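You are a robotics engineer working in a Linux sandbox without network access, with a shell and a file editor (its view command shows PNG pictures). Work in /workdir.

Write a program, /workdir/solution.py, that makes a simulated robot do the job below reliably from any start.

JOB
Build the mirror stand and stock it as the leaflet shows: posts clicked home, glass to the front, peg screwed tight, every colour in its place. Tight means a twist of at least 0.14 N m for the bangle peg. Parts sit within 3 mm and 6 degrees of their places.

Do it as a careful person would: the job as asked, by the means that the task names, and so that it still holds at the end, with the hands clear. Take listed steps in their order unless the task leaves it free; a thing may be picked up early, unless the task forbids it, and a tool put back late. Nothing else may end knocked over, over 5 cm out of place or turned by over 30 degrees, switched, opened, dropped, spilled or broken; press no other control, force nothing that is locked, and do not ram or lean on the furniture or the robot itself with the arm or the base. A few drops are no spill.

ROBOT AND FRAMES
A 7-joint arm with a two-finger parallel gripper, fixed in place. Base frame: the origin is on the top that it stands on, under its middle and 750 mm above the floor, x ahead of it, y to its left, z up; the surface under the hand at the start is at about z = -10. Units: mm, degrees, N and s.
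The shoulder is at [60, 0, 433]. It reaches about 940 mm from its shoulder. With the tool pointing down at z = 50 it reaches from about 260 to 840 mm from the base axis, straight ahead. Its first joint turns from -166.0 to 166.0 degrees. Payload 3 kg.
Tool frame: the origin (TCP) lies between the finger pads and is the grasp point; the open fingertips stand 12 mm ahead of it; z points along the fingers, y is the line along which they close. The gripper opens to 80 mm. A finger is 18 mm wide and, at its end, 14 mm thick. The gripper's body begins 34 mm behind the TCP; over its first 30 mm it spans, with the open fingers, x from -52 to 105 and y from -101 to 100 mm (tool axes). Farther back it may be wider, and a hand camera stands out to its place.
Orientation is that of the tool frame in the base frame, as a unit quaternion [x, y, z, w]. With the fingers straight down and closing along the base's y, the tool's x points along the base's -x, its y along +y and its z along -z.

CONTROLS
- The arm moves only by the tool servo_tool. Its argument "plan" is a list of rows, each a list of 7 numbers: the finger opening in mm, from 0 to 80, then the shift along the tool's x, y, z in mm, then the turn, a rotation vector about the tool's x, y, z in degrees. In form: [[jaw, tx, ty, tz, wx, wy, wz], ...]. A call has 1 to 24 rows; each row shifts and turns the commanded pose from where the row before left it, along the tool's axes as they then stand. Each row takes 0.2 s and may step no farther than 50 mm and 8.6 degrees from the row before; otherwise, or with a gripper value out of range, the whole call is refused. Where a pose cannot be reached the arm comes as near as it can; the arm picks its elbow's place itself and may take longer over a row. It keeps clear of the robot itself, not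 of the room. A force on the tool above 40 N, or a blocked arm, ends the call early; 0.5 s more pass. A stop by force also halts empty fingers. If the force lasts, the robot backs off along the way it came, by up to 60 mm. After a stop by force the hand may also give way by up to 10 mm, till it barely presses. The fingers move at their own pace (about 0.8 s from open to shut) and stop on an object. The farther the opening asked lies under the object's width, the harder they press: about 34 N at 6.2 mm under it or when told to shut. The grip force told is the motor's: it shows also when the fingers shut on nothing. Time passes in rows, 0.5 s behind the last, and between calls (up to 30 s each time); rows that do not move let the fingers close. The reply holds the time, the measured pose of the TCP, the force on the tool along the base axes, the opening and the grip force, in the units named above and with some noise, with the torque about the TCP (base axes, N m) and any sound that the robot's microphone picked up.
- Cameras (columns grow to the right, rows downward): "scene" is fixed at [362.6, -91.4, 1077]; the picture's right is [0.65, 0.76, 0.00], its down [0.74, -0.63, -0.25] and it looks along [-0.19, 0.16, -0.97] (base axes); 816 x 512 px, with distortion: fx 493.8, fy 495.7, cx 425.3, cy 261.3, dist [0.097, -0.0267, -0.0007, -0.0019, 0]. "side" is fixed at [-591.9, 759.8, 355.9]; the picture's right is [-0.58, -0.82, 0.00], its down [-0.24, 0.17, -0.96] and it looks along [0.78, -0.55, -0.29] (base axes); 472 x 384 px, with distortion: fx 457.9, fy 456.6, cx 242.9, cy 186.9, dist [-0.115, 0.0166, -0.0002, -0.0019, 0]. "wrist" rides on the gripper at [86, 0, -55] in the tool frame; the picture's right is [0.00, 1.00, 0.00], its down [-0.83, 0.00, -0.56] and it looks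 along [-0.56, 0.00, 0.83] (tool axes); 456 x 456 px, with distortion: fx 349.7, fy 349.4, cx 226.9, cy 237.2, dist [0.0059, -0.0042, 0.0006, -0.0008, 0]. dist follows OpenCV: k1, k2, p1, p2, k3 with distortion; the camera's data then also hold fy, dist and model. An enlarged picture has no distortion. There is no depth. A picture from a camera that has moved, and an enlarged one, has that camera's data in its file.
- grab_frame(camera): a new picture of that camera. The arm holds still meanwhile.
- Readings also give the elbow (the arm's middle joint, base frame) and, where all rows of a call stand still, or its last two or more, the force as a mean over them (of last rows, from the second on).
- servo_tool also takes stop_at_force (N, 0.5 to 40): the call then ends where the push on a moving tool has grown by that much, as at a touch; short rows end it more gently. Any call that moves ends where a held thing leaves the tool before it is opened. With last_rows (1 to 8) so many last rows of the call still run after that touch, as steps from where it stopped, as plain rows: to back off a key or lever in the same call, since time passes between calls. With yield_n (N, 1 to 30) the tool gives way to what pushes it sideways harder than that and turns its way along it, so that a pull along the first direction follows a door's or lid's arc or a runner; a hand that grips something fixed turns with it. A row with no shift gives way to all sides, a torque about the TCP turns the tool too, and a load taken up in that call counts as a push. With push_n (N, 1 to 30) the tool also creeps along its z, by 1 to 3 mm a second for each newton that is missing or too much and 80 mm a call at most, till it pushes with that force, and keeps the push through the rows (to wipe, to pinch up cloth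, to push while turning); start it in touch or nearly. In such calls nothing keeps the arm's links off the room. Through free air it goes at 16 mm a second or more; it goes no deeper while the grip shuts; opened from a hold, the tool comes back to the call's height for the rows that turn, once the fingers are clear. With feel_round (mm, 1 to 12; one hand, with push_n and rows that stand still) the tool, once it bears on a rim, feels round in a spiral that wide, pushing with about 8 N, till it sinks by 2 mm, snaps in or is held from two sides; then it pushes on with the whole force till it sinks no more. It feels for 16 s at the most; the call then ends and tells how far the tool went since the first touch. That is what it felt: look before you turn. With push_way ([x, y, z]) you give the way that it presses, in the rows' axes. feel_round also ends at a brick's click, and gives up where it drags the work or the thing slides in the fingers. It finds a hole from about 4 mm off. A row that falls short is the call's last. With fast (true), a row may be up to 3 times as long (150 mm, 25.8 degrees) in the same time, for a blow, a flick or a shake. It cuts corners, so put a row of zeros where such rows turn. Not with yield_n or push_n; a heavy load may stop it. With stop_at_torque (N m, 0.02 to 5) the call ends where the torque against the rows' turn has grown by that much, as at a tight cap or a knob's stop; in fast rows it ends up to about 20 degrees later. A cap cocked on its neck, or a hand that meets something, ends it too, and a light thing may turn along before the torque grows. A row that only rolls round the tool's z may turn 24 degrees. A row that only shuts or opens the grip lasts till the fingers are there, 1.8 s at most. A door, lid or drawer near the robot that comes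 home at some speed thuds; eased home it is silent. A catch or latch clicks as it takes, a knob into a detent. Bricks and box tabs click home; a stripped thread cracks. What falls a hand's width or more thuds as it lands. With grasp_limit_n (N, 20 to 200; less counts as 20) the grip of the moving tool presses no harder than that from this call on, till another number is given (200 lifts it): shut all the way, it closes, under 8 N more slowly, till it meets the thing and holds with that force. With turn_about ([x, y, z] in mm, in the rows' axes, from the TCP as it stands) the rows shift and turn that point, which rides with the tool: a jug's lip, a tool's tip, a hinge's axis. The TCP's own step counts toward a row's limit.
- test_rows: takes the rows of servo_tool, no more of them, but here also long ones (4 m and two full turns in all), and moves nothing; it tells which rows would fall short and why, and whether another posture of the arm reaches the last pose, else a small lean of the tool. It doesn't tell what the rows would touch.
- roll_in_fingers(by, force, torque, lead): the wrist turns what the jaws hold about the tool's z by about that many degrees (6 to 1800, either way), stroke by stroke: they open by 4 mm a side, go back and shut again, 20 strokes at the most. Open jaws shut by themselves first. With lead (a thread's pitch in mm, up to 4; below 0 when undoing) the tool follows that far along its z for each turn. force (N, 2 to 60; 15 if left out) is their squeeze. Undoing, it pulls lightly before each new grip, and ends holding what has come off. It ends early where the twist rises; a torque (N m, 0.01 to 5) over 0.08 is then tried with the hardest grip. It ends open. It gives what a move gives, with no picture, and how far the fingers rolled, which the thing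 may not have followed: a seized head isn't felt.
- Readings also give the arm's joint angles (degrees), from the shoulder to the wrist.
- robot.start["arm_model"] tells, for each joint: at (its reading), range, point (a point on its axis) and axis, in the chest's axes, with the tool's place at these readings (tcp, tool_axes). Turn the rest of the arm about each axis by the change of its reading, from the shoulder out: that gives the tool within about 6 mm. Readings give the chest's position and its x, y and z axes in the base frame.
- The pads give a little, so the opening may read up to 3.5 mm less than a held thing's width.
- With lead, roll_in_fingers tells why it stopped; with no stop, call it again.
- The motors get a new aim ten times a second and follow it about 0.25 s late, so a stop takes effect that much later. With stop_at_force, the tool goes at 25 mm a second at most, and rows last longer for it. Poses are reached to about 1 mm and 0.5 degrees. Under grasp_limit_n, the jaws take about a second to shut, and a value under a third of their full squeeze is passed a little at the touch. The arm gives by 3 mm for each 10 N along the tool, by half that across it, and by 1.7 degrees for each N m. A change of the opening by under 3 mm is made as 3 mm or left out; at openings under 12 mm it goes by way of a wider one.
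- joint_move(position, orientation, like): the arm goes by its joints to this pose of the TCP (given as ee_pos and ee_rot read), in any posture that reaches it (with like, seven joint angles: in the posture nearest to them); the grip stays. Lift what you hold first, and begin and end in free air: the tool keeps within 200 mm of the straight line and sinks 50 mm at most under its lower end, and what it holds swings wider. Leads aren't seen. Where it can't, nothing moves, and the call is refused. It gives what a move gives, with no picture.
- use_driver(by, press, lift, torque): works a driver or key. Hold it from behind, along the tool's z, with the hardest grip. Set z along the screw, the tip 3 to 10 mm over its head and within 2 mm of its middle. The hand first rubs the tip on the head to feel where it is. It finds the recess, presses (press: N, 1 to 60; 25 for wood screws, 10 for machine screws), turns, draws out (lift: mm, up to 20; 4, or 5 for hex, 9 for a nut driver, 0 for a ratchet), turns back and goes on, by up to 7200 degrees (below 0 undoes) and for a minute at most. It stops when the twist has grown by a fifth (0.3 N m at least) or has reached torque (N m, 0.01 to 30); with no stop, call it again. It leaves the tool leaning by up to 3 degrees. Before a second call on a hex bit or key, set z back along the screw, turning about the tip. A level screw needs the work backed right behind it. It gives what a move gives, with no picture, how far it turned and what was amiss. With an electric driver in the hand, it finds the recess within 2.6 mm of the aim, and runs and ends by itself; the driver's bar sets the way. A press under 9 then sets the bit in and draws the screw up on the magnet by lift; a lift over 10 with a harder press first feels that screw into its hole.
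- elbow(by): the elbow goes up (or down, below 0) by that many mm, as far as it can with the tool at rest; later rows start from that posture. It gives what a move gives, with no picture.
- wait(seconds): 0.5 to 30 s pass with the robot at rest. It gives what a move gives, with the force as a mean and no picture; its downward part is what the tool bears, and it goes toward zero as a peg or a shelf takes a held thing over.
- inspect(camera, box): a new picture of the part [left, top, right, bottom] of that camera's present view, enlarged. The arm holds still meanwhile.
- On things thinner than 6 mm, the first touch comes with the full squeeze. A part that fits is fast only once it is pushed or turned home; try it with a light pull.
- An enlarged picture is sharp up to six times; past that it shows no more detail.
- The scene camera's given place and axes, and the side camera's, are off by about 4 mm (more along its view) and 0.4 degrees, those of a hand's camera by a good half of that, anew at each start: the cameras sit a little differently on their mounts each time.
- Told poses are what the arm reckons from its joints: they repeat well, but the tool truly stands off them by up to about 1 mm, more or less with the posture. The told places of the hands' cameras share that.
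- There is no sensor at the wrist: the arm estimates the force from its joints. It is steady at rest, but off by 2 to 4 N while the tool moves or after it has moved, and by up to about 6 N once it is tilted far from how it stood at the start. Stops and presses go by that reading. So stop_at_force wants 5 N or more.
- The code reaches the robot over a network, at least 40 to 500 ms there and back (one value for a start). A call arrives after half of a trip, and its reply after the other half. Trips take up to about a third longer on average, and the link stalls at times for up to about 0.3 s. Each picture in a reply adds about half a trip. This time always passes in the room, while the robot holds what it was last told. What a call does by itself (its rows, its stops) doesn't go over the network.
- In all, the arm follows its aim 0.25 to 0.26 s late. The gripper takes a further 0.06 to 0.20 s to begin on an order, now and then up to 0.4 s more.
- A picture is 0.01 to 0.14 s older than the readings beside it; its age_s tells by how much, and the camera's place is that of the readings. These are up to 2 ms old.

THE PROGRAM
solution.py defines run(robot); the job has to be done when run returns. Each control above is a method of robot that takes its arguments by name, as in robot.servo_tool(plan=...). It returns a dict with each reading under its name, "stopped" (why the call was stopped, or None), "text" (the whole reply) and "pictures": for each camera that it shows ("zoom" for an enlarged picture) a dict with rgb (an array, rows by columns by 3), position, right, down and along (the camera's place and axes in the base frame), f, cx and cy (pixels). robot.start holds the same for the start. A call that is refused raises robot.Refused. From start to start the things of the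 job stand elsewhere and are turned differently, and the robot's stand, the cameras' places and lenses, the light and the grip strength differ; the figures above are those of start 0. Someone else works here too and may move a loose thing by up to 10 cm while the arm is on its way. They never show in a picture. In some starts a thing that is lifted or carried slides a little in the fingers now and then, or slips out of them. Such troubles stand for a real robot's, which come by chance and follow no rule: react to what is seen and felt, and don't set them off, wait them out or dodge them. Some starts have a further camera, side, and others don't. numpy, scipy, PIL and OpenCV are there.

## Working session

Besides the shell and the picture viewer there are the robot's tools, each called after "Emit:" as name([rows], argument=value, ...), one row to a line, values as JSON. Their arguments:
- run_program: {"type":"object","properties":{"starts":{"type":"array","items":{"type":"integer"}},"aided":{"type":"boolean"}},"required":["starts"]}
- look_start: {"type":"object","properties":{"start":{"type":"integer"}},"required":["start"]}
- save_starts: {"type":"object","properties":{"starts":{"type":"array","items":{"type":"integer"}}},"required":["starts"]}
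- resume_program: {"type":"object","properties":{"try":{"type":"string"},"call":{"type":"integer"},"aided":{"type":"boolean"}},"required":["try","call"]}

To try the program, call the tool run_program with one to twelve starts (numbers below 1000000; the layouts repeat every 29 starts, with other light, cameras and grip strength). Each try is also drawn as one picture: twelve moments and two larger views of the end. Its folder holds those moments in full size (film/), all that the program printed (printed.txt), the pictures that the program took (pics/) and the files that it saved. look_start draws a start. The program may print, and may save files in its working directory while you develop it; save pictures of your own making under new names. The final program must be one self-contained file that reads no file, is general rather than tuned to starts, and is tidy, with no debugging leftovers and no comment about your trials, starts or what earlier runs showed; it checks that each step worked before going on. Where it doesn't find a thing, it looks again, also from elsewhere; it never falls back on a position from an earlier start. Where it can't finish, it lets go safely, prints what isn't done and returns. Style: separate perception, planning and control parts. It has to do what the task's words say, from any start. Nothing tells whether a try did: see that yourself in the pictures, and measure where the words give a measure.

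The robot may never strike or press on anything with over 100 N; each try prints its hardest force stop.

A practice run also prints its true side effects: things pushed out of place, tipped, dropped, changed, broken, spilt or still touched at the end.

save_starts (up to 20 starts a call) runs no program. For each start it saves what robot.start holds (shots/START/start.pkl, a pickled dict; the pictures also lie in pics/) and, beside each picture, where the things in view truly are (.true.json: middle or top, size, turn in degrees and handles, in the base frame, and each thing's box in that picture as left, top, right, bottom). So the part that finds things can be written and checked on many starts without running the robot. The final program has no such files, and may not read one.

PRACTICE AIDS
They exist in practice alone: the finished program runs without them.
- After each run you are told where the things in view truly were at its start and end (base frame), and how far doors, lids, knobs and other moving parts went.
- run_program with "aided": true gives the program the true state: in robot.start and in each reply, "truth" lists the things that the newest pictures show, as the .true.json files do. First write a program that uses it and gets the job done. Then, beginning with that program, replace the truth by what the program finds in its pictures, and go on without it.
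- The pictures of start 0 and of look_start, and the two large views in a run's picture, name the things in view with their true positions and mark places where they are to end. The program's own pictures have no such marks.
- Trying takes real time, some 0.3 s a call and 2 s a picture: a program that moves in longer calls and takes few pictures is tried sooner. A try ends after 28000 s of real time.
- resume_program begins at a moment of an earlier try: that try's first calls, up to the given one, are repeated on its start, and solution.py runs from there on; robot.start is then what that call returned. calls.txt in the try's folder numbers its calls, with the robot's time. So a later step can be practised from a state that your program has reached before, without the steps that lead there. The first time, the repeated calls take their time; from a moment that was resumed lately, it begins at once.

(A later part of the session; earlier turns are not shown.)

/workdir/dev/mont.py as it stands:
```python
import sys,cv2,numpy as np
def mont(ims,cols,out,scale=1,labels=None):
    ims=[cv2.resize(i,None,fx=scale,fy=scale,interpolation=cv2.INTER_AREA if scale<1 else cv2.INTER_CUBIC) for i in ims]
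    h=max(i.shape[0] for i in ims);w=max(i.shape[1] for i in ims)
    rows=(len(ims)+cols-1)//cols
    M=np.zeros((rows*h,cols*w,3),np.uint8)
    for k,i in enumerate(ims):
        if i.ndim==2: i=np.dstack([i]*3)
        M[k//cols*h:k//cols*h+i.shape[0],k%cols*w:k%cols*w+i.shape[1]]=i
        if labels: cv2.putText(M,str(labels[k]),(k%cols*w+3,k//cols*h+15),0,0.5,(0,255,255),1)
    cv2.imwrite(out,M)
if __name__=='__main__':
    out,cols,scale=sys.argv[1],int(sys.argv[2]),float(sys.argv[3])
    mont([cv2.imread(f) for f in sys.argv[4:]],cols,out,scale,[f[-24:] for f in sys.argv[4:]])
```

View /workdir/dev/v/a.png

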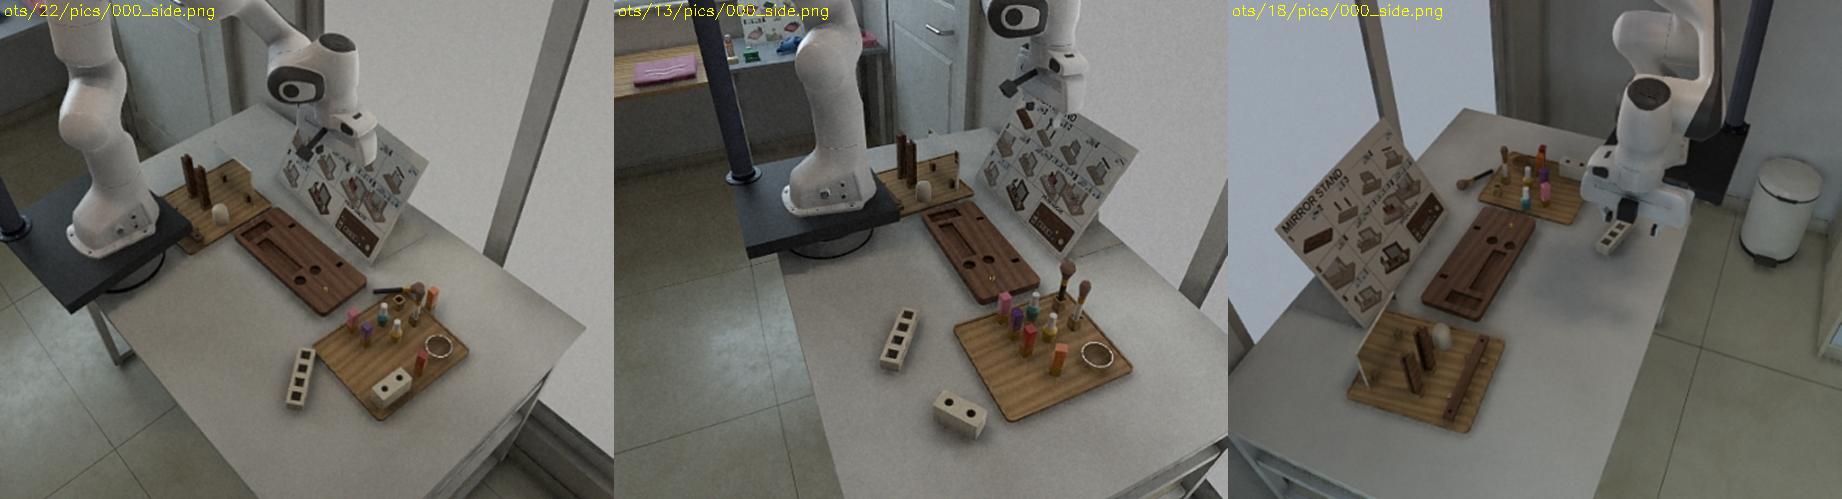

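View /workdir/runs/004_start22/pics/000_scene.png

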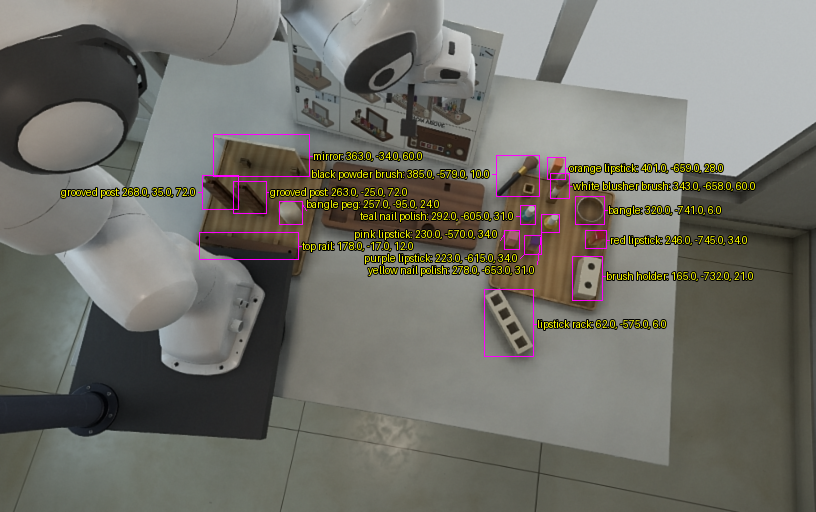

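```bash
cd /workdir/dev; cat > kin0.py <<'E'
import numpy as np
from scipy.spatial.transform import Rotation as Rot
DH=[(0,0,333),(0,-90,0),(0,90,316),(82.5,90,0),(-82.5,-90,384),(0,90,0),(88,90,0)]
def q_of(j):
    j=np.array(j,float); return np.radians([j[0],j[1],j[2],-j[3],j[4],180-j[5],j[6]])
def fk(q):
    T=np.eye(4);T[:3,3]=[60,0,100];out=[]
    for (a,al,d),t in zip(DH,q):
        ca,sa=np.cos(np.radians(al)),np.sin(np.radians(al));c,s=np.cos(t),np.sin(t)
        T=T@np.array([[c,-s,0,a],[s*ca,c*ca,-sa,-d*sa],[s*sa,c*sa,ca,d*ca],[0,0,0,1]]);out.append(T)
    E=np.diag([-1.,-1,1,1]);E[2,3]=207
    out.append(T@E);return out
def pose(r):
    T=np.eye(4);T[:3,:3]=Rot.from_quat(r['ee_rot']).as_matrix();T[:3,3]=r['ee_pos'];return T
def rows_to(A,B,jaw,step=45,ang=8):
    D=np.linalg.inv(A)@B;w=Rot.from_matrix(D[:3,:3]).as_rotvec()
    n=int(max(1,np.ceil(np.linalg.norm(D[:3,3])/step),np.ceil(np.degrees(np.linalg.norm(w))/ang)))
    return [[float(jaw),*map(float,Rot.from_rotvec(-w*k/n).apply(D[:3,3]/n)),*map(float,np.degrees(w/n))] for k in range(n)]
def down(p,yaw=0,pitch=0,roll=0):
    # yaw 0: tool x along -x
    T=np.eye(4);T[:3,:3]=Rot.from_euler('z',yaw,degrees=True).as_matrix()@np.diag([-1.,1,-1])@Rot.from_euler('YX',[pitch,roll],degrees=True).as_matrix();T[:3,3]=p;return T
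class Arm:
    def __init__(s,robot): s.r=robot;s.last=robot.start;s.jaw=80
    def go(s,B,jaw=None,step=45,**k):
        if jaw is not None: s.jaw=jaw
        rows=rows_to(pose(s.last),B,s.jaw,step)
        for i in range(0,len(rows),24):
            s.last=s.r.servo_tool(plan=rows[i:i+24],**k)
            if s.last['stopped']: print('STOP',s.last['stopped']);break
        D=np.linalg.inv(B)@pose(s.last)
        return np.round(np.r_[pose(s.last)[:3,3]-B[:3,3],np.degrees(Rot.from_matrix(D[:3,:3]).as_rotvec())],2)
CAM=np.eye(4);a=np.arctan2(.5616,.8274);CAM[:3,:3]=np.array([[0,1,0],[-np.cos(a),0,-np.sin(a)],[-np.sin(a),0,np.cos(a)]]).T;CAM[:3,3]=[86,0,-55]
def view(target,yaw,dist,pitch=0):
    T=down([0,0,0],yaw,pitch);C=T@CAM
    T[:3,3]=np.array(target)-C[:3,3]-dist*C[:3,2];return T
E
python3 -c "
from kin0 import *
import pickle
for s in range(0,12):
    st=pickle.load(open(f'../shots/{s}/start.pkl','rb'))
    T=fk(q_of(st['arm_model']['at']))[-1]; D=np.linalg.inv(pose(st))@T
    w=st['pictures']['wrist'];C=np.eye(4);C[:3,:3]=np.c_[w['right'],w['down'],w['along']];C[:3,3]=w['position']
    X=np.linalg.inv(T)@C
    print(np.round(D[:3,3],1),np.round(np.degrees(Rot.from_matrix(D[:3,:3]).as_rotvec()),2),X[:3,3].round(1),X[:3,2].round(4))
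"
cat > ../solution.py <<'E'
import sys,time; sys.path.insert(0,'/workdir/dev')
from kin0 import *
def run(robot):
    A=Arm(robot)
    def show(e): 
        T=fk(q_of(A.last['joint angles']))[-1]
        print(e,A.last['joint angles'],A.last['force'],(T[:3,3]-A.last['ee_pos']).round(1),A.last['clock'],round(time.time()-t0,1))
    t0=time.time()
    for p,yaw,pi in (([400,-100,350],0,0),([100,-500,300],-90,0),([100,-500,300],0,0),([100,-500,300],-180,0),([100,-700,250],-90,20),([400,0,350],0,-30),([100,400,350],90,0),([400,0,350],0,0)):
        B=down(p,yaw,pi)
        for k in range(3): show(A.go(B))
    for k in range(4):
        A.last=robot.servo_tool(plan=[[80,0,0,0,0,0,0]]);print(A.last['ee_pos'],A.last['ee_rot'],A.last['force'])
    for k in range(6):
        A.last=robot.servo_tool(plan=[[80,0.3,0,0,0,0,0]]);print(A.last['ee_pos'],A.last['ee_rot'],A.last['force'])
    for p,yaw,pi in (([178,0,15],0,0),([178,0,15],0,30),([178,0,15],0,-30),([178,-17,15],90,0),([-130,130,300],135,0),([900,0,100],0,0),([260,0,15],0,0),([220,0,15],180,0)):
        B=down(p,yaw,pi);D=np.linalg.inv(pose(A.last))@B
        r=robot.test_rows(plan=[[80,*map(float,D[:3,3]),*map(float,np.degrees(Rot.from_matrix(D[:3,:3]).as_rotvec()))]])
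        print(p,yaw,pi,{k:v for k,v in r.items() if k not in('truth',)},round(time.time()-t0,1))
    B=down([300,-300,350],100,0)
    A.last=robot.joint_move(position=list(B[:3,3]),orientation=list(Rot.from_matrix(B[:3,:3]).as_quat()),like=[-10,0,-40,130,0,40,-150])
    print(A.last['text'],round(time.time()-t0,1))
    show(A.go(B));B[2,3]-=100;show(A.go(B))
E
```

```text
[-0.2  0.1  0.2] [-0.03  0.02  0.03] [ 85.   -0.8 -54.4] [-5.619e-01  1.000e-04  8.272e-01]
[-0.1  0.  -0.1] [ 0.02  0.   -0.01] [ 84.6  -1.  -54.3] [-5.630e-01  2.000e-04  8.266e-01]
[-0.1 -0.   0. ] [-0.05  0.07  0.04] [ 85.1  -0.7 -54.3] [-5.623e-01  1.000e-04  8.270e-01]
[-0.2 -0.2  0. ] [-0.02  0.04 -0.04] [ 85.   -0.9 -54.4] [-0.5627 -0.0009  0.8266]
[-0.1 -0.   0.1] [ 0.01  0.06 -0.04] [ 84.9  -0.8 -54.5] [-0.5627  0.001   0.8266]
[-0.1  0.2 -0.1] [ 0.02  0.   -0.04] [ 85.2  -0.9 -54.3] [-5.618e-01  2.000e-04  8.273e-01]
[0.1 0.3 0.1] [-0.01 -0.01 -0.03] [ 84.6  -1.  -54.3] [-0.5613 -0.001   0.8277]
[-0.2 -0.3  0. ] [ 0.03  0.03 -0.03] [ 85.   -0.8 -54.4] [-5.633e-01 -7.000e-04  8.262e-01]
[-0.1 -0.   0. ] [-0.02  0.04 -0.02] [ 85.   -0.5 -54.5] [-0.5624 -0.0015  0.827 ]
[-0.1 -0.  -0.2] [-0.04 -0.04  0.  ] [ 84.9  -0.7 -54.4] [-5.614e-01 -4.000e-04  8.276e-01]
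[ 0.2 -0.1  0.2] [ 0.01 -0.01  0.07] [ 84.8  -0.8 -54.5] [-0.5626  0.0014  0.8268]
[-0.1 -0.   0.1] [-0.02 -0.03  0.  ] [ 85.   -0.8 -54.4] [-0.563  -0.001   0.8264]
```

Emit:
run_program(starts=[22])

```text
start 22: the program ran to its end; ended at 60 s after 45 calls; force stops 0; side effects: none; picture: runs/005_start22/film.png
truly, at the start (base frame, mm): mirror middle [363.0, -34.0, 60.0], turned -95.0 degrees; top rail middle [178.0, -17.0, 12.0], turned -95.0 degrees; bangle middle [320.0, -741.0, 6.0], turned -99.0 degrees; lipstick rack middle [62.0, -575.0, 6.0], turned 33.0 degrees; brush holder middle [165.0, -732.0, 21.0], turned -99.0 degrees; red lipstick middle [246.0, -745.0, 34.0], turned 9.0 degrees; pink lipstick middle [230.0, -570.0, 34.0], turned -99.0 degrees; orange lipstick middle [401.0, -659.0, 28.0], turned -99.0 degrees; purple lipstick middle [223.0, -615.0, 34.0], turned -99.0 degrees; teal nail polish middle [292.0, -605.0, 31.0], turned 35.0 degrees; yellow nail polish middle [278.0, -653.0, 31.0], turned -99.0 degrees; black powder brush middle [385.0, -579.0, 10.0], turned 50.0 degrees; white blusher brush middle [343.0, -658.0, 60.0], turned -99.0 degrees; grooved post middle [268.0, 35.0, 72.0], turned -95.0 degrees; grooved post middle [263.0, -25.0, 72.0], turned -95.0 degrees; bangle peg middle [257.0, -95.0, 24.0], turned 85.0 degrees
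truly, at the end (base frame, mm): mirror middle [363.0, -34.0, 60.0], turned -95.0 degrees; top rail middle [178.0, -17.0, 12.0], turned -95.0 degrees; bangle middle [320.0, -741.0, 6.0], turned -99.0 degrees; lipstick rack middle [62.0, -575.0, 6.0], turned 33.0 degrees; brush holder middle [165.0, -732.0, 21.0], turned -99.0 degrees; red lipstick middle [246.0, -745.0, 34.0], turned 9.0 degrees; pink lipstick middle [230.0, -570.0, 34.0], turned -99.0 degrees; orange lipstick middle [401.0, -659.0, 28.0], turned -99.0 degrees; purple lipstick middle [223.0, -615.0, 34.0], turned -99.0 degrees; teal nail polish middle [292.0, -605.0, 31.0], turned 35.0 degrees; yellow nail polish middle [278.0, -653.0, 31.0], turned -99.0 degrees; black powder brush middle [385.0, -579.0, 10.0], turned 50.0 degrees; white blusher brush middle [343.0, -658.0, 60.0], turned -99.0 degrees; grooved post middle [268.0, 35.0, 72.0], turned -95.0 degrees; grooved post middle [263.0, -25.0, 72.0], turned -95.0 degrees; bangle peg middle [257.0, -95.0, 24.0], turned 85.0 degrees
1, 2 at its end (1 is at the shoulder); short by 453.0 mm and 26.0 degrees; no clear posture reaches the last pose from here)', 'would fall short': 'row 1 (row 1: joint 1, 2 at its end (1 is at the shoulder); short by 453.0 mm and 26.0 degrees; no clear posture reaches the last pose from here)', 'pictures': {}} 31.4
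[-130, 130, 300] 135 0 {'stopped': None, 'text': 'would fall short: row 1 (row 1: joint 1, 2 at its end (1 is at the shoulder); short by 597.0 mm and 25.0 degrees; no clear posture reaches the last pose from here)', 'would fall short': 'row 1 (row 1: joint 1, 2 at its end (1 is at the shoulder); short by 597.0 mm and 25.0 degrees; no clear posture reaches the last pose from here)', 'pictures': {}} 31.6
[900, 0, 100] 0 0 {'stopped': None, 'text': 'would fall short: row 1 (row 1: the arm is stretched; short by 48.0 mm and 7.0 degrees; no clear posture reaches the last pose from here)', 'would fall short': 'row 1 (row 1: the arm is stretched; short by 48.0 mm and 7.0 degrees; no clear posture reaches the last pose from here)', 'pictures': {}} 32.0
[260, 0, 15] 0 0 {'stopped': None, 'text': 'would fall short: row 1 (row 1: joint 1, 2 at its end (1 is at the shoulder); short by 467.0 mm and 113.0 degrees; another posture of the arm reaches the last pose)', 'would fall short': 'row 1 (row 1: joint 1, 2 at its end (1 is at the shoulder); short by 467.0 mm and 113.0 degrees; another posture of the arm reaches the last pose)', 'pictures': {}} 32.2
[220, 0, 15] 180 0 {'stopped': None, 'text': 'would fall short: row 1 (row 1: joint 1, 2 at its end (1 is at the shoulder); short by 463.0 mm and 67.0 degrees; another posture of the arm reaches the last pose)', 'would fall short': 'row 1 (row 1: joint 1, 2 at its end (1 is at the shoulder); short by 463.0 mm and 67.0 degrees; another posture of the arm reaches the last pose)', 'pictures': {}} 32.4
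clock: 56.8
ee_pos: [299.9, -299.9, 350.3]
ee_rot: [0.766, -0.643, 0.0, -0.001]
force: [0.1, -0.7, 0.2]
torque: [-0.01, 0.1, -0.1]
grip_width: 79.9
grip_force: 0.1
joint angles: [-26.3, -24.3, -25.8, 154.4, -13.7, 48.5, -141.0]
elbow: [-12.1, -5.0, 751.9]
chest position: [0.1, -0.2, 433.1]
chest axes: [[1.0, 0.0, 0.0], [0.0, 1.0, 0.0], [0.0, 0.0, 1.0]] 35.6
[-0.2   0.1   0.2   0.01 -0.16  0.02] [-26.3, -24.2, -25.8, 154.4, -13.7, 48.6, -141.0] [0.1, -0.7, 0.1] [-0.1  0.3 -0.4] 57.9 36.5
[-0.1  -0.5  -0.3  -0.1   0.24  0.02] [-22.5, -8.1, -30.6, 159.0, -9.2, 28.2, -144.8] [0.0, -0.3, -1.4] [-0.1  0.5 -0.4] 59.4 37.5
```

```bash
cd /workdir; cat $(ls -d runs/* | tail -1)/printed.txt
```

```text
[-0.5  -0.6  -0.1   0.23  0.    0.11] [-28.5, -28.7, 12.8, 159.7, 7.9, 48.6, -22.4] [0.9, -1.1, 1.1] [-0.3  0.1 -0.1] 1.9 1.1
[ 0.7  0.5 -0.2  0.   0.   0. ] [-28.4, -28.4, 12.8, 159.5, 8.1, 48.7, -22.4] [-0.3, 0.1, 0.6] [-0.5  0.  -0.5] 2.9 1.7
[-0.4  0.5 -0.3  0.   0.   0. ] [-28.4, -28.6, 12.7, 159.6, 8.1, 48.7, -22.5] [-0.4, 0.5, 0.5] [ 0.  -0.4  0.1] 3.9 2.3
[ 1.2   0.1  -0.9   0.16  0.16 -0.08] [-69.0, 3.6, -16.2, 135.8, 1.2, 40.9, 3.8] [0.5, 1.1, 0.8] [ 0.2 -0.4  0. ] 7.8 4.4
[ 0.1  -1.    0.9  -0.32  0.16 -0.08] [-69.2, 3.5, -16.3, 135.6, 2.0, 41.2, 2.9] [0.2, 0.1, 0.2] [-0.2 -0.1  0. ] 8.9 5.4
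[-0.9   0.2  -0.2   0.24  0.08 -0.16] [-69.1, 3.4, -16.4, 135.9, 1.2, 41.0, 3.5] [0.0, 0.5, 0.6] [-0.3  0.   0.2] 10.6 6.3
[ 0.3  -0.3  -0.7   0.   -0.34  0.23] [-70.4, 3.5, -15.0, 135.9, 1.8, 40.7, -86.6] [0.2, -0.6, 0.2] [ 0.2 -0.2  0.1] 13.9 8.2
[ 0.5  -0.4   0.1   0.    0.23 -0.11] [-70.3, 3.4, -15.0, 135.9, 1.0, 40.8, -86.2] [0.9, 0.0, -0.3] [ 0.   0.1 -0. ] 14.9 9.1
[ 0.5   0.7   0.    0.    0.23 -0.11] [-70.3, 3.3, -15.0, 136.1, 1.0, 40.8, -86.1] [0.4, 0.0, -0.4] [-0.1  0.3 -0.5] 15.9 9.7
[ 0.3  -0.4  -0.9  -0.    0.35 39.15] [-163.9, 17.3, 78.3, 135.1, -24.4, 43.8, -208.8] [0.1, -0.5, 0.9] [-0.2  0.2  0. ] 21.8 13.2
[ 0.6  -1.2  -1.1  -0.12  0.12 37.92] [-163.9, 18.4, 78.4, 134.8, -26.2, 44.3, -208.8] [-0.9, 0.7, -0.2] [-0.7  0.  -0.2] 22.8 14.2
[ 1.1  -2.2  -2.5  -0.12  0.12 36.36] [-163.7, 19.9, 78.4, 134.5, -28.1, 44.8, -209.0] [-1.0, 0.7, -0.7] [ 0.2  0.3 -0.3] 23.9 14.8
[ 1.000e-01  1.578e+02  3.830e+01 -1.746e+01 -8.720e+00  1.001e+02] [-159.9, 94.3, 99.5, 118.8, -84.2, 99.6, -209.0] [0.2, 0.7, 0.5] [0.4 0.1 0. ] 25.8 16.0
[  1.6  158.1   38.1  -17.55  -8.63 100.08] [-159.0, 98.6, 101.5, 118.7, -87.0, 103.3, -208.6] [0.4, 1.0, -0.6] [-0.1 -0.3  0.1] 26.9 16.5
[  2.8  158.1   38.2  -17.44  -8.74  99.99] [-158.9, 98.5, 101.5, 118.7, -86.9, 103.3, -208.5] [0.2, 1.4, -0.5] [-0.4 -0.1  0.3] 27.9 17.4
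[-230.2  -422.1   -47.9   -30.39   -0.67 -127.32] [-163.6, 98.8, 101.7, 134.8, -74.7, 102.6, -158.9] [1.2, 1.3, -1.2] [-0.1  0.1 -0.4] 29.8 18.4
[-224.8  -414.    -46.5   -30.04   -0.48 -124.78] [-163.8, 98.6, 101.7, 135.9, -73.8, 102.0, -155.3] [-0.2, -0.4, 1.0] [ 0.3  0.3 -0.2] 30.8 19.1
[-218.5  -405.9   -45.1   -29.35   -0.51 -121.53] [-163.8, 98.4, 101.7, 136.8, -72.8, 101.4, -151.1] [1.2, 0.3, -0.4] [0.4 0.1 0.1] 31.8 19.8
[  82.5  -803.8   -44.     11.9    -8.43  -36.62] [-163.9, 98.4, 101.8, 137.1, -72.6, 101.4, -150.9] [1.2, -0.6, 0.4] [ 0.1  0.2 -0.2] 32.8 20.4
[  82.5  -801.9   -44.1    11.49   -8.52  -36.63] [-163.9, 98.1, 101.9, 137.4, -72.6, 101.6, -150.6] [1.4, 0.1, 0.1] [-0.1  0.2  0.2] 33.8 21.4
[  83.1  -799.8   -43.     11.49   -8.52  -36.63] [-164.0, 98.1, 102.0, 137.7, -72.4, 101.6, -150.4] [1.1, -0.3, 1.2] [-0.   0.3 -0.1] 34.8 22.0
[-211.3  -392.4   -42.2     2.11  -17.16 -123.39] [-163.7, 98.7, 102.2, 138.6, -72.4, 101.9, -146.4] [0.5, -0.4, 1.4] [-0.  -0.2 -0.2] 35.8 22.7
[-199.7  -377.1   -40.2     1.52  -16.59 -118.03] [-163.7, 97.9, 102.3, 141.0, -71.7, 100.6, -138.9] [1.2, 0.0, 1.7] [-0.1  0.1  0. ] 36.9 23.3
[-189.7  -361.1   -37.4     1.22  -15.49 -112.75] [-163.7, 98.8, 102.8, 143.6, -72.1, 100.4, -131.0] [0.9, -1.1, -0.2] [-0.1 -0.5 -0.2] 37.9 23.9
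[210.2, -361.3, 312.6] [0.831, -0.544, 0.008, -0.115] [1.1, -1.1, -0.1]
[210.2, -361.3, 312.5] [0.831, -0.544, 0.008, -0.115] [1.0, -1.1, 0.0]
[210.2, -361.3, 312.5] [0.831, -0.544, 0.008, -0.115] [1.0, -1.2, 0.1]
[210.2, -361.3, 312.5] [0.831, -0.544, 0.008, -0.115] [1.1, -1.1, 0.2]
[210.2, -361.3, 312.5] [0.831, -0.544, 0.008, -0.115] [0.9, -1.2, 0.0]
[210.2, -361.3, 312.5] [0.831, -0.544, 0.008, -0.115] [1.0, -1.1, 0.0]
[210.7, -362.1, 312.5] [0.831, -0.544, 0.008, -0.115] [0.7, -1.1, 0.2]
[210.6, -362.0, 312.5] [0.831, -0.544, 0.008, -0.115] [0.8, -0.7, 0.4]
[210.7, -362.1, 312.6] [0.831, -0.544, 0.008, -0.115] [0.6, -0.7, 0.5]
[210.8, -363.1, 312.4] [0.831, -0.544, 0.008, -0.115] [1.1, -0.9, 0.7]
[178, 0, 15] 0 0 {'stopped': None, 'text': 'would fall short: row 1 (row 1: joint 1, 2 at its end (1 is at the shoulder); short by 467.0 mm and 113.0 degrees; no clear posture reaches the last pose from here)', 'would fall short': 'row 1 (row 1: joint 1, 2 at its end (1 is at the shoulder); short by 467.0 mm and 113.0 degrees; no clear posture reaches the last pose from here)', 'pictures': {}} 30.6
[178, 0, 15] 0 30 {'stopped': None, 'text': 'would fall short: row 1 (row 1: joint 1, 2 at its end (1 is at the shoulder); short by 466.0 mm and 120.0 degrees; no clear posture reaches the last pose from here; it does with the tool turned by [-18.0, 21.0, 11.0] degrees about the base axes)', 'would fall short': 'row 1 (row 1: joint 1, 2 at its end (1 is at the shoulder); short by 466.0 mm and 120.0 degrees; no clear posture reaches the last pose from here; it does with the tool turned by [-18.0, 21.0, 11.0] degrees about the base axes)', 'pictures': {}} 30.9
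[178, 0, 15] 0 -30 {'stopped': None, 'text': 'would fall short: row 1 (row 1: joint 1, 2 at its end (1 is at the shoulder); short by 467.0 mm and 112.0 degrees; no clear posture reaches the last pose from here)', 'would fall short': 'row 1 (row 1: joint 1, 2 at its end (1 is at the shoulder); short by 467.0 mm and 112.0 degrees; no clear posture reaches the last pose from here)', 'pictures': {}} 31.2
[178, -17, 15] 90 0 {'stopped': None, 'text': 'would fall short: row 1 (row 1: joint 1, 2 at its end (1 is at the shoulder); short by 453.0 mm and 26.0 degrees; no clear posture reaches the last pose from here)', 'would fall short': 'row 1 (row 1: joint 1, 2 at its end (1 is at the shoulder); short by 453.0 mm and 26.0 degrees; no clear posture reaches the last pose from here)', 'pictures': {}} 31.4
[-130, 130, 300] 135 0 {'stopped': None, 'text': 'would fall short: row 1 (row 1: joint 1, 2 at its end (1 is at the shoulder); short by 597.0 mm and 25.0 degrees; no clear posture reaches the last pose from here)', 'would fall short': 'row 1 (row 1: joint 1, 2 at its end (1 is at the shoulder); short by 597.0 mm and 25.0 degrees; no clear posture reaches the last pose from here)', 'pictures': {}} 31.6
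[900, 0, 100] 0 0 {'stopped': None, 'text': 'would fall short: row 1 (row 1: the arm is stretched; short by 48.0 mm and 7.0 degrees; no clear posture reaches the last pose from here)', 'would fall short': 'row 1 (row 1: the arm is stretched; short by 48.0 mm and 7.0 degrees; no clear posture reaches the last pose from here)', 'pictures': {}} 32.0
[260, 0, 15] 0 0 {'stopped': None, 'text': 'would fall short: row 1 (row 1: joint 1, 2 at its end (1 is at the shoulder); short by 467.0 mm and 113.0 degrees; another posture of the arm reaches the last pose)', 'would fall short': 'row 1 (row 1: joint 1, 2 at its end (1 is at the shoulder); short by 467.0 mm and 113.0 degrees; another posture of the arm reaches the last pose)', 'pictures': {}} 32.2
[220, 0, 15] 180 0 {'stopped': None, 'text': 'would fall short: row 1 (row 1: joint 1, 2 at its end (1 is at the shoulder); short by 463.0 mm and 67.0 degrees; another posture of the arm reaches the last pose)', 'would fall short': 'row 1 (row 1: joint 1, 2 at its end (1 is at the shoulder); short by 463.0 mm and 67.0 degrees; another posture of the arm reaches the last pose)', 'pictures': {}} 32.4
clock: 56.8
ee_pos: [299.9, -299.9, 350.3]
ee_rot: [0.766, -0.643, 0.0, -0.001]
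force: [0.1, -0.7, 0.2]
torque: [-0.01, 0.1, -0.1]
grip_width: 79.9
grip_force: 0.1
joint angles: [-26.3, -24.3, -25.8, 154.4, -13.7, 48.5, -141.0]
elbow: [-12.1, -5.0, 751.9]
chest position: [0.1, -0.2, 433.1]
chest axes: [[1.0, 0.0, 0.0], [0.0, 1.0, 0.0], [0.0, 0.0, 1.0]] 35.6
[-0.2   0.1   0.2   0.01 -0.16  0.02] [-26.3, -24.2, -25.8, 154.4, -13.7, 48.6, -141.0] [0.1, -0.7, 0.1] [-0.1  0.3 -0.4] 57.9 36.5
[-0.1  -0.5  -0.3  -0.1   0.24  0.02] [-22.5, -8.1, -30.6, 159.0, -9.2, 28.2, -144.8] [0.0, -0.3, -1.4] [-0.1  0.5 -0.4] 59.4 37.5
```

```bash
cd /workdir/dev; cat >> kin0.py <<'E'
def cyl(T):
    p=T[:3,3];return np.degrees(np.arctan2(p[1],p[0]-60)),np.hypot(p[0]-60,p[1]),p[2]
def goto(A,p,yaw,pitch=0,jaw=80):
    """cylindrical transit"""
    az0,r0,z0=cyl(pose(A.last));az1,r1,z1=cyl(down(p))
    y0,p0=getattr(A,'yp',(0,0))
    y1=az1+((yaw-az1+135)%360-135)
    n=int(max(1,abs(az1-az0)/4,abs(r1-r0)/30,abs(z1-z0)/30,abs(y1-y0)/6,abs(pitch-p0)/5)*1.3)+1
    T=pose(A.last);rows=[]
    for k in range(1,n+1):
        t=k/n;az=np.radians(az0+(az1-az0)*t);r=r0+(r1-r0)*t
        B=down([60+r*np.cos(az),r*np.sin(az),z0+(z1-z0)*t],y0+(y1-y0)*t,p0+(pitch-p0)*t)
        rows+=rows_to(T,B,jaw);T=B
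    for i in range(0,len(rows),24): A.last=A.r.servo_tool(plan=rows[i:i+24])
    A.yp=(y1,pitch)
def zoom_at(A,cam,P,rad):
    if cam=='wrist':
        C=pose(A.last)@CAM;f,cx,cy,W,H=349.7,226.9,237.2,456,456
    else:
        w=A.r.start['pictures'][cam];C=np.eye(4);C[:3,:3]=np.c_[w['right'],w['down'],w['along']];C[:3,3]=w['position'];f,cx,cy=w['f'],w['cx'],w['cy'];H,W=w['rgb'].shape[:2]
    q=C[:3,:3].T@(np.array(P)-C[:3,3]);u,v=cx+f*q[0]/q[2],cy+f*q[1]/q[2];h=f*rad/q[2]
    try: return A.r.inspect(camera=cam,box=[int(max(0,u-h)),int(max(0,v-h)),int(min(W,u+h)),int(min(H,v+h))])
    except A.r.Refused as e: print('refused',e)
E
cat > ../solution.py <<'E'
import sys,time; sys.path.insert(0,'/workdir/dev')
from kin0 import *
def run(robot):
    A=Arm(robot)
    T=robot.start['truth'];d={t['name']:t for t in T}
    ty=d['mirror']['yaw']
    for name,yaws,rad,dz in (('grooved post',(ty+150,ty+230),22,65),('grooved post',(ty+150,ty+220),30,-55),('mirror',(ty+130,ty+230),100,0),('top rail',(ty+60,ty+250),115,0),('bangle peg',(ty+34+20,ty+34+90,ty+34+200),40,0),('lipstick rack',(0,90),80,0),('brush holder',(-40,50),55,0),('orange lipstick',(-50,40),40,0),('teal nail polish',(-30,-120),40,0),('bangle',(-60,30),40,0),('white blusher brush',(-40,50),60,0),('black powder brush',(-30,-120),75,0)):
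        c=np.array(d[name]['centre'])+[0,0,dz]
        for y in yaws:
            pitch=10
            V=view(c,y,200,pitch)
            while V[2,3]<(200 if c[1]>0 else 160): V[:3,3]-=10*(V@CAM)[:3,2]
            goto(A,V[:3,3],y,pitch)
            zoom_at(A,'wrist',c,rad)
    goto(A,[400,-100,300],0)
    P=pose(A.last)
    zoom_at(A,'wrist',(P@[0,40,0,1])[:3],20)
    for y,p in ((-80,0),(-35,0),(10,0),(55,0),(100,0),(145,0)):
        goto(A,[330,-330,250],y,p)
        P=pose(A.last)
        zoom_at(A,'side',(P@[0,0,-100,1])[:3],140)
    zoom_at(A,'side',(P@[0,0,-10,1])[:3],50)
    zoom_at(A,'scene',[0,0,100],250)
    zoom_at(A,'side',[0,0,100],250)
E
```

```text
(no output)
```

Emit:
run_program(starts=[2], aided=true)

```text
start 2: the program ran to its end; ended at 165 s after 74 calls; force stops 0; side effects: none; picture: runs/006_start2/film.png
truly, at the start (base frame, mm): mirror middle [367.0, 296.0, 67.0], turned -100.0 degrees; top rail middle [184.0, 327.0, 19.0], turned -100.0 degrees; bangle middle [370.0, -423.0, 13.0], turned -91.0 degrees; lipstick rack middle [195.0, -325.0, 19.0], turned -91.0 degrees; brush holder middle [215.0, -435.0, 28.0], turned -91.0 degrees; red lipstick middle [256.0, -356.0, 41.0], turned -91.0 degrees; pink lipstick middle [258.0, -266.0, 41.0], turned -91.0 degrees; orange lipstick middle [293.0, -435.0, 41.0], turned 150.0 degrees; purple lipstick middle [244.0, -310.0, 41.0], turned -169.0 degrees; teal nail polish middle [327.0, -273.0, 38.0], turned -41.0 degrees; yellow nail polish middle [316.0, -342.0, 38.0], turned -91.0 degrees; black powder brush middle [408.0, -245.0, 17.0], turned 75.0 degrees; white blusher brush middle [382.0, -338.0, 67.0], turned -91.0 degrees; grooved post middle [278.0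, 372.0, 79.0], turned -100.0 degrees; grooved post middle [268.0, 313.0, 79.0], turned -100.0 degrees; bangle peg middle [250.0, 259.0, 25.0], turned -66.0 degrees
truly, at the end (base frame, mm): mirror middle [367.0, 296.0, 67.0], turned -100.0 degrees; top rail middle [184.0, 327.0, 19.0], turned -100.0 degrees; bangle middle [370.0, -423.0, 13.0], turned -91.0 degrees; lipstick rack middle [195.0, -325.0, 19.0], turned -91.0 degrees; brush holder middle [215.0, -435.0, 28.0], turned -91.0 degrees; red lipstick middle [256.0, -356.0, 41.0], turned -91.0 degrees; pink lipstick middle [258.0, -266.0, 41.0], turned -91.0 degrees; orange lipstick middle [293.0, -435.0, 41.0], turned 150.0 degrees; purple lipstick middle [244.0, -310.0, 41.0], turned -169.0 degrees; teal nail polish middle [327.0, -273.0, 38.0], turned -41.0 degrees; yellow nail polish middle [316.0, -342.0, 38.0], turned -91.0 degrees; black powder brush middle [408.0, -245.0, 17.0], turned 75.0 degrees; white blusher brush middle [382.0, -338.0, 67.0], turned -91.0 degrees; grooved post middle [278.0, 372.0, 79.0], turned -100.0 degrees; grooved post middle [268.0, 313.0, 79.0], turned -100.0 degrees; bangle peg middle [250.0, 259.0, 25.0], turned -66.0 degrees
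```

```bash
cd /workdir; cd $(ls -d runs/* | tail -1)/pics; pwd; python3 /workdir/dev/mont.py /workdir/dev/v/a.png 4 1 $(ls *zoom.png | sed -n 1,12p);python3 /workdir/dev/mont.py /workdir/dev/v/b.png 4 1 $(ls *zoom.png | sed -n 13,24p);python3 /workdir/dev/mont.py /workdir/dev/v/c.png 4 1 $(ls *zoom.png | sed -n 25,32p)
```

```text
/workdir/runs/006_start2/pics
```

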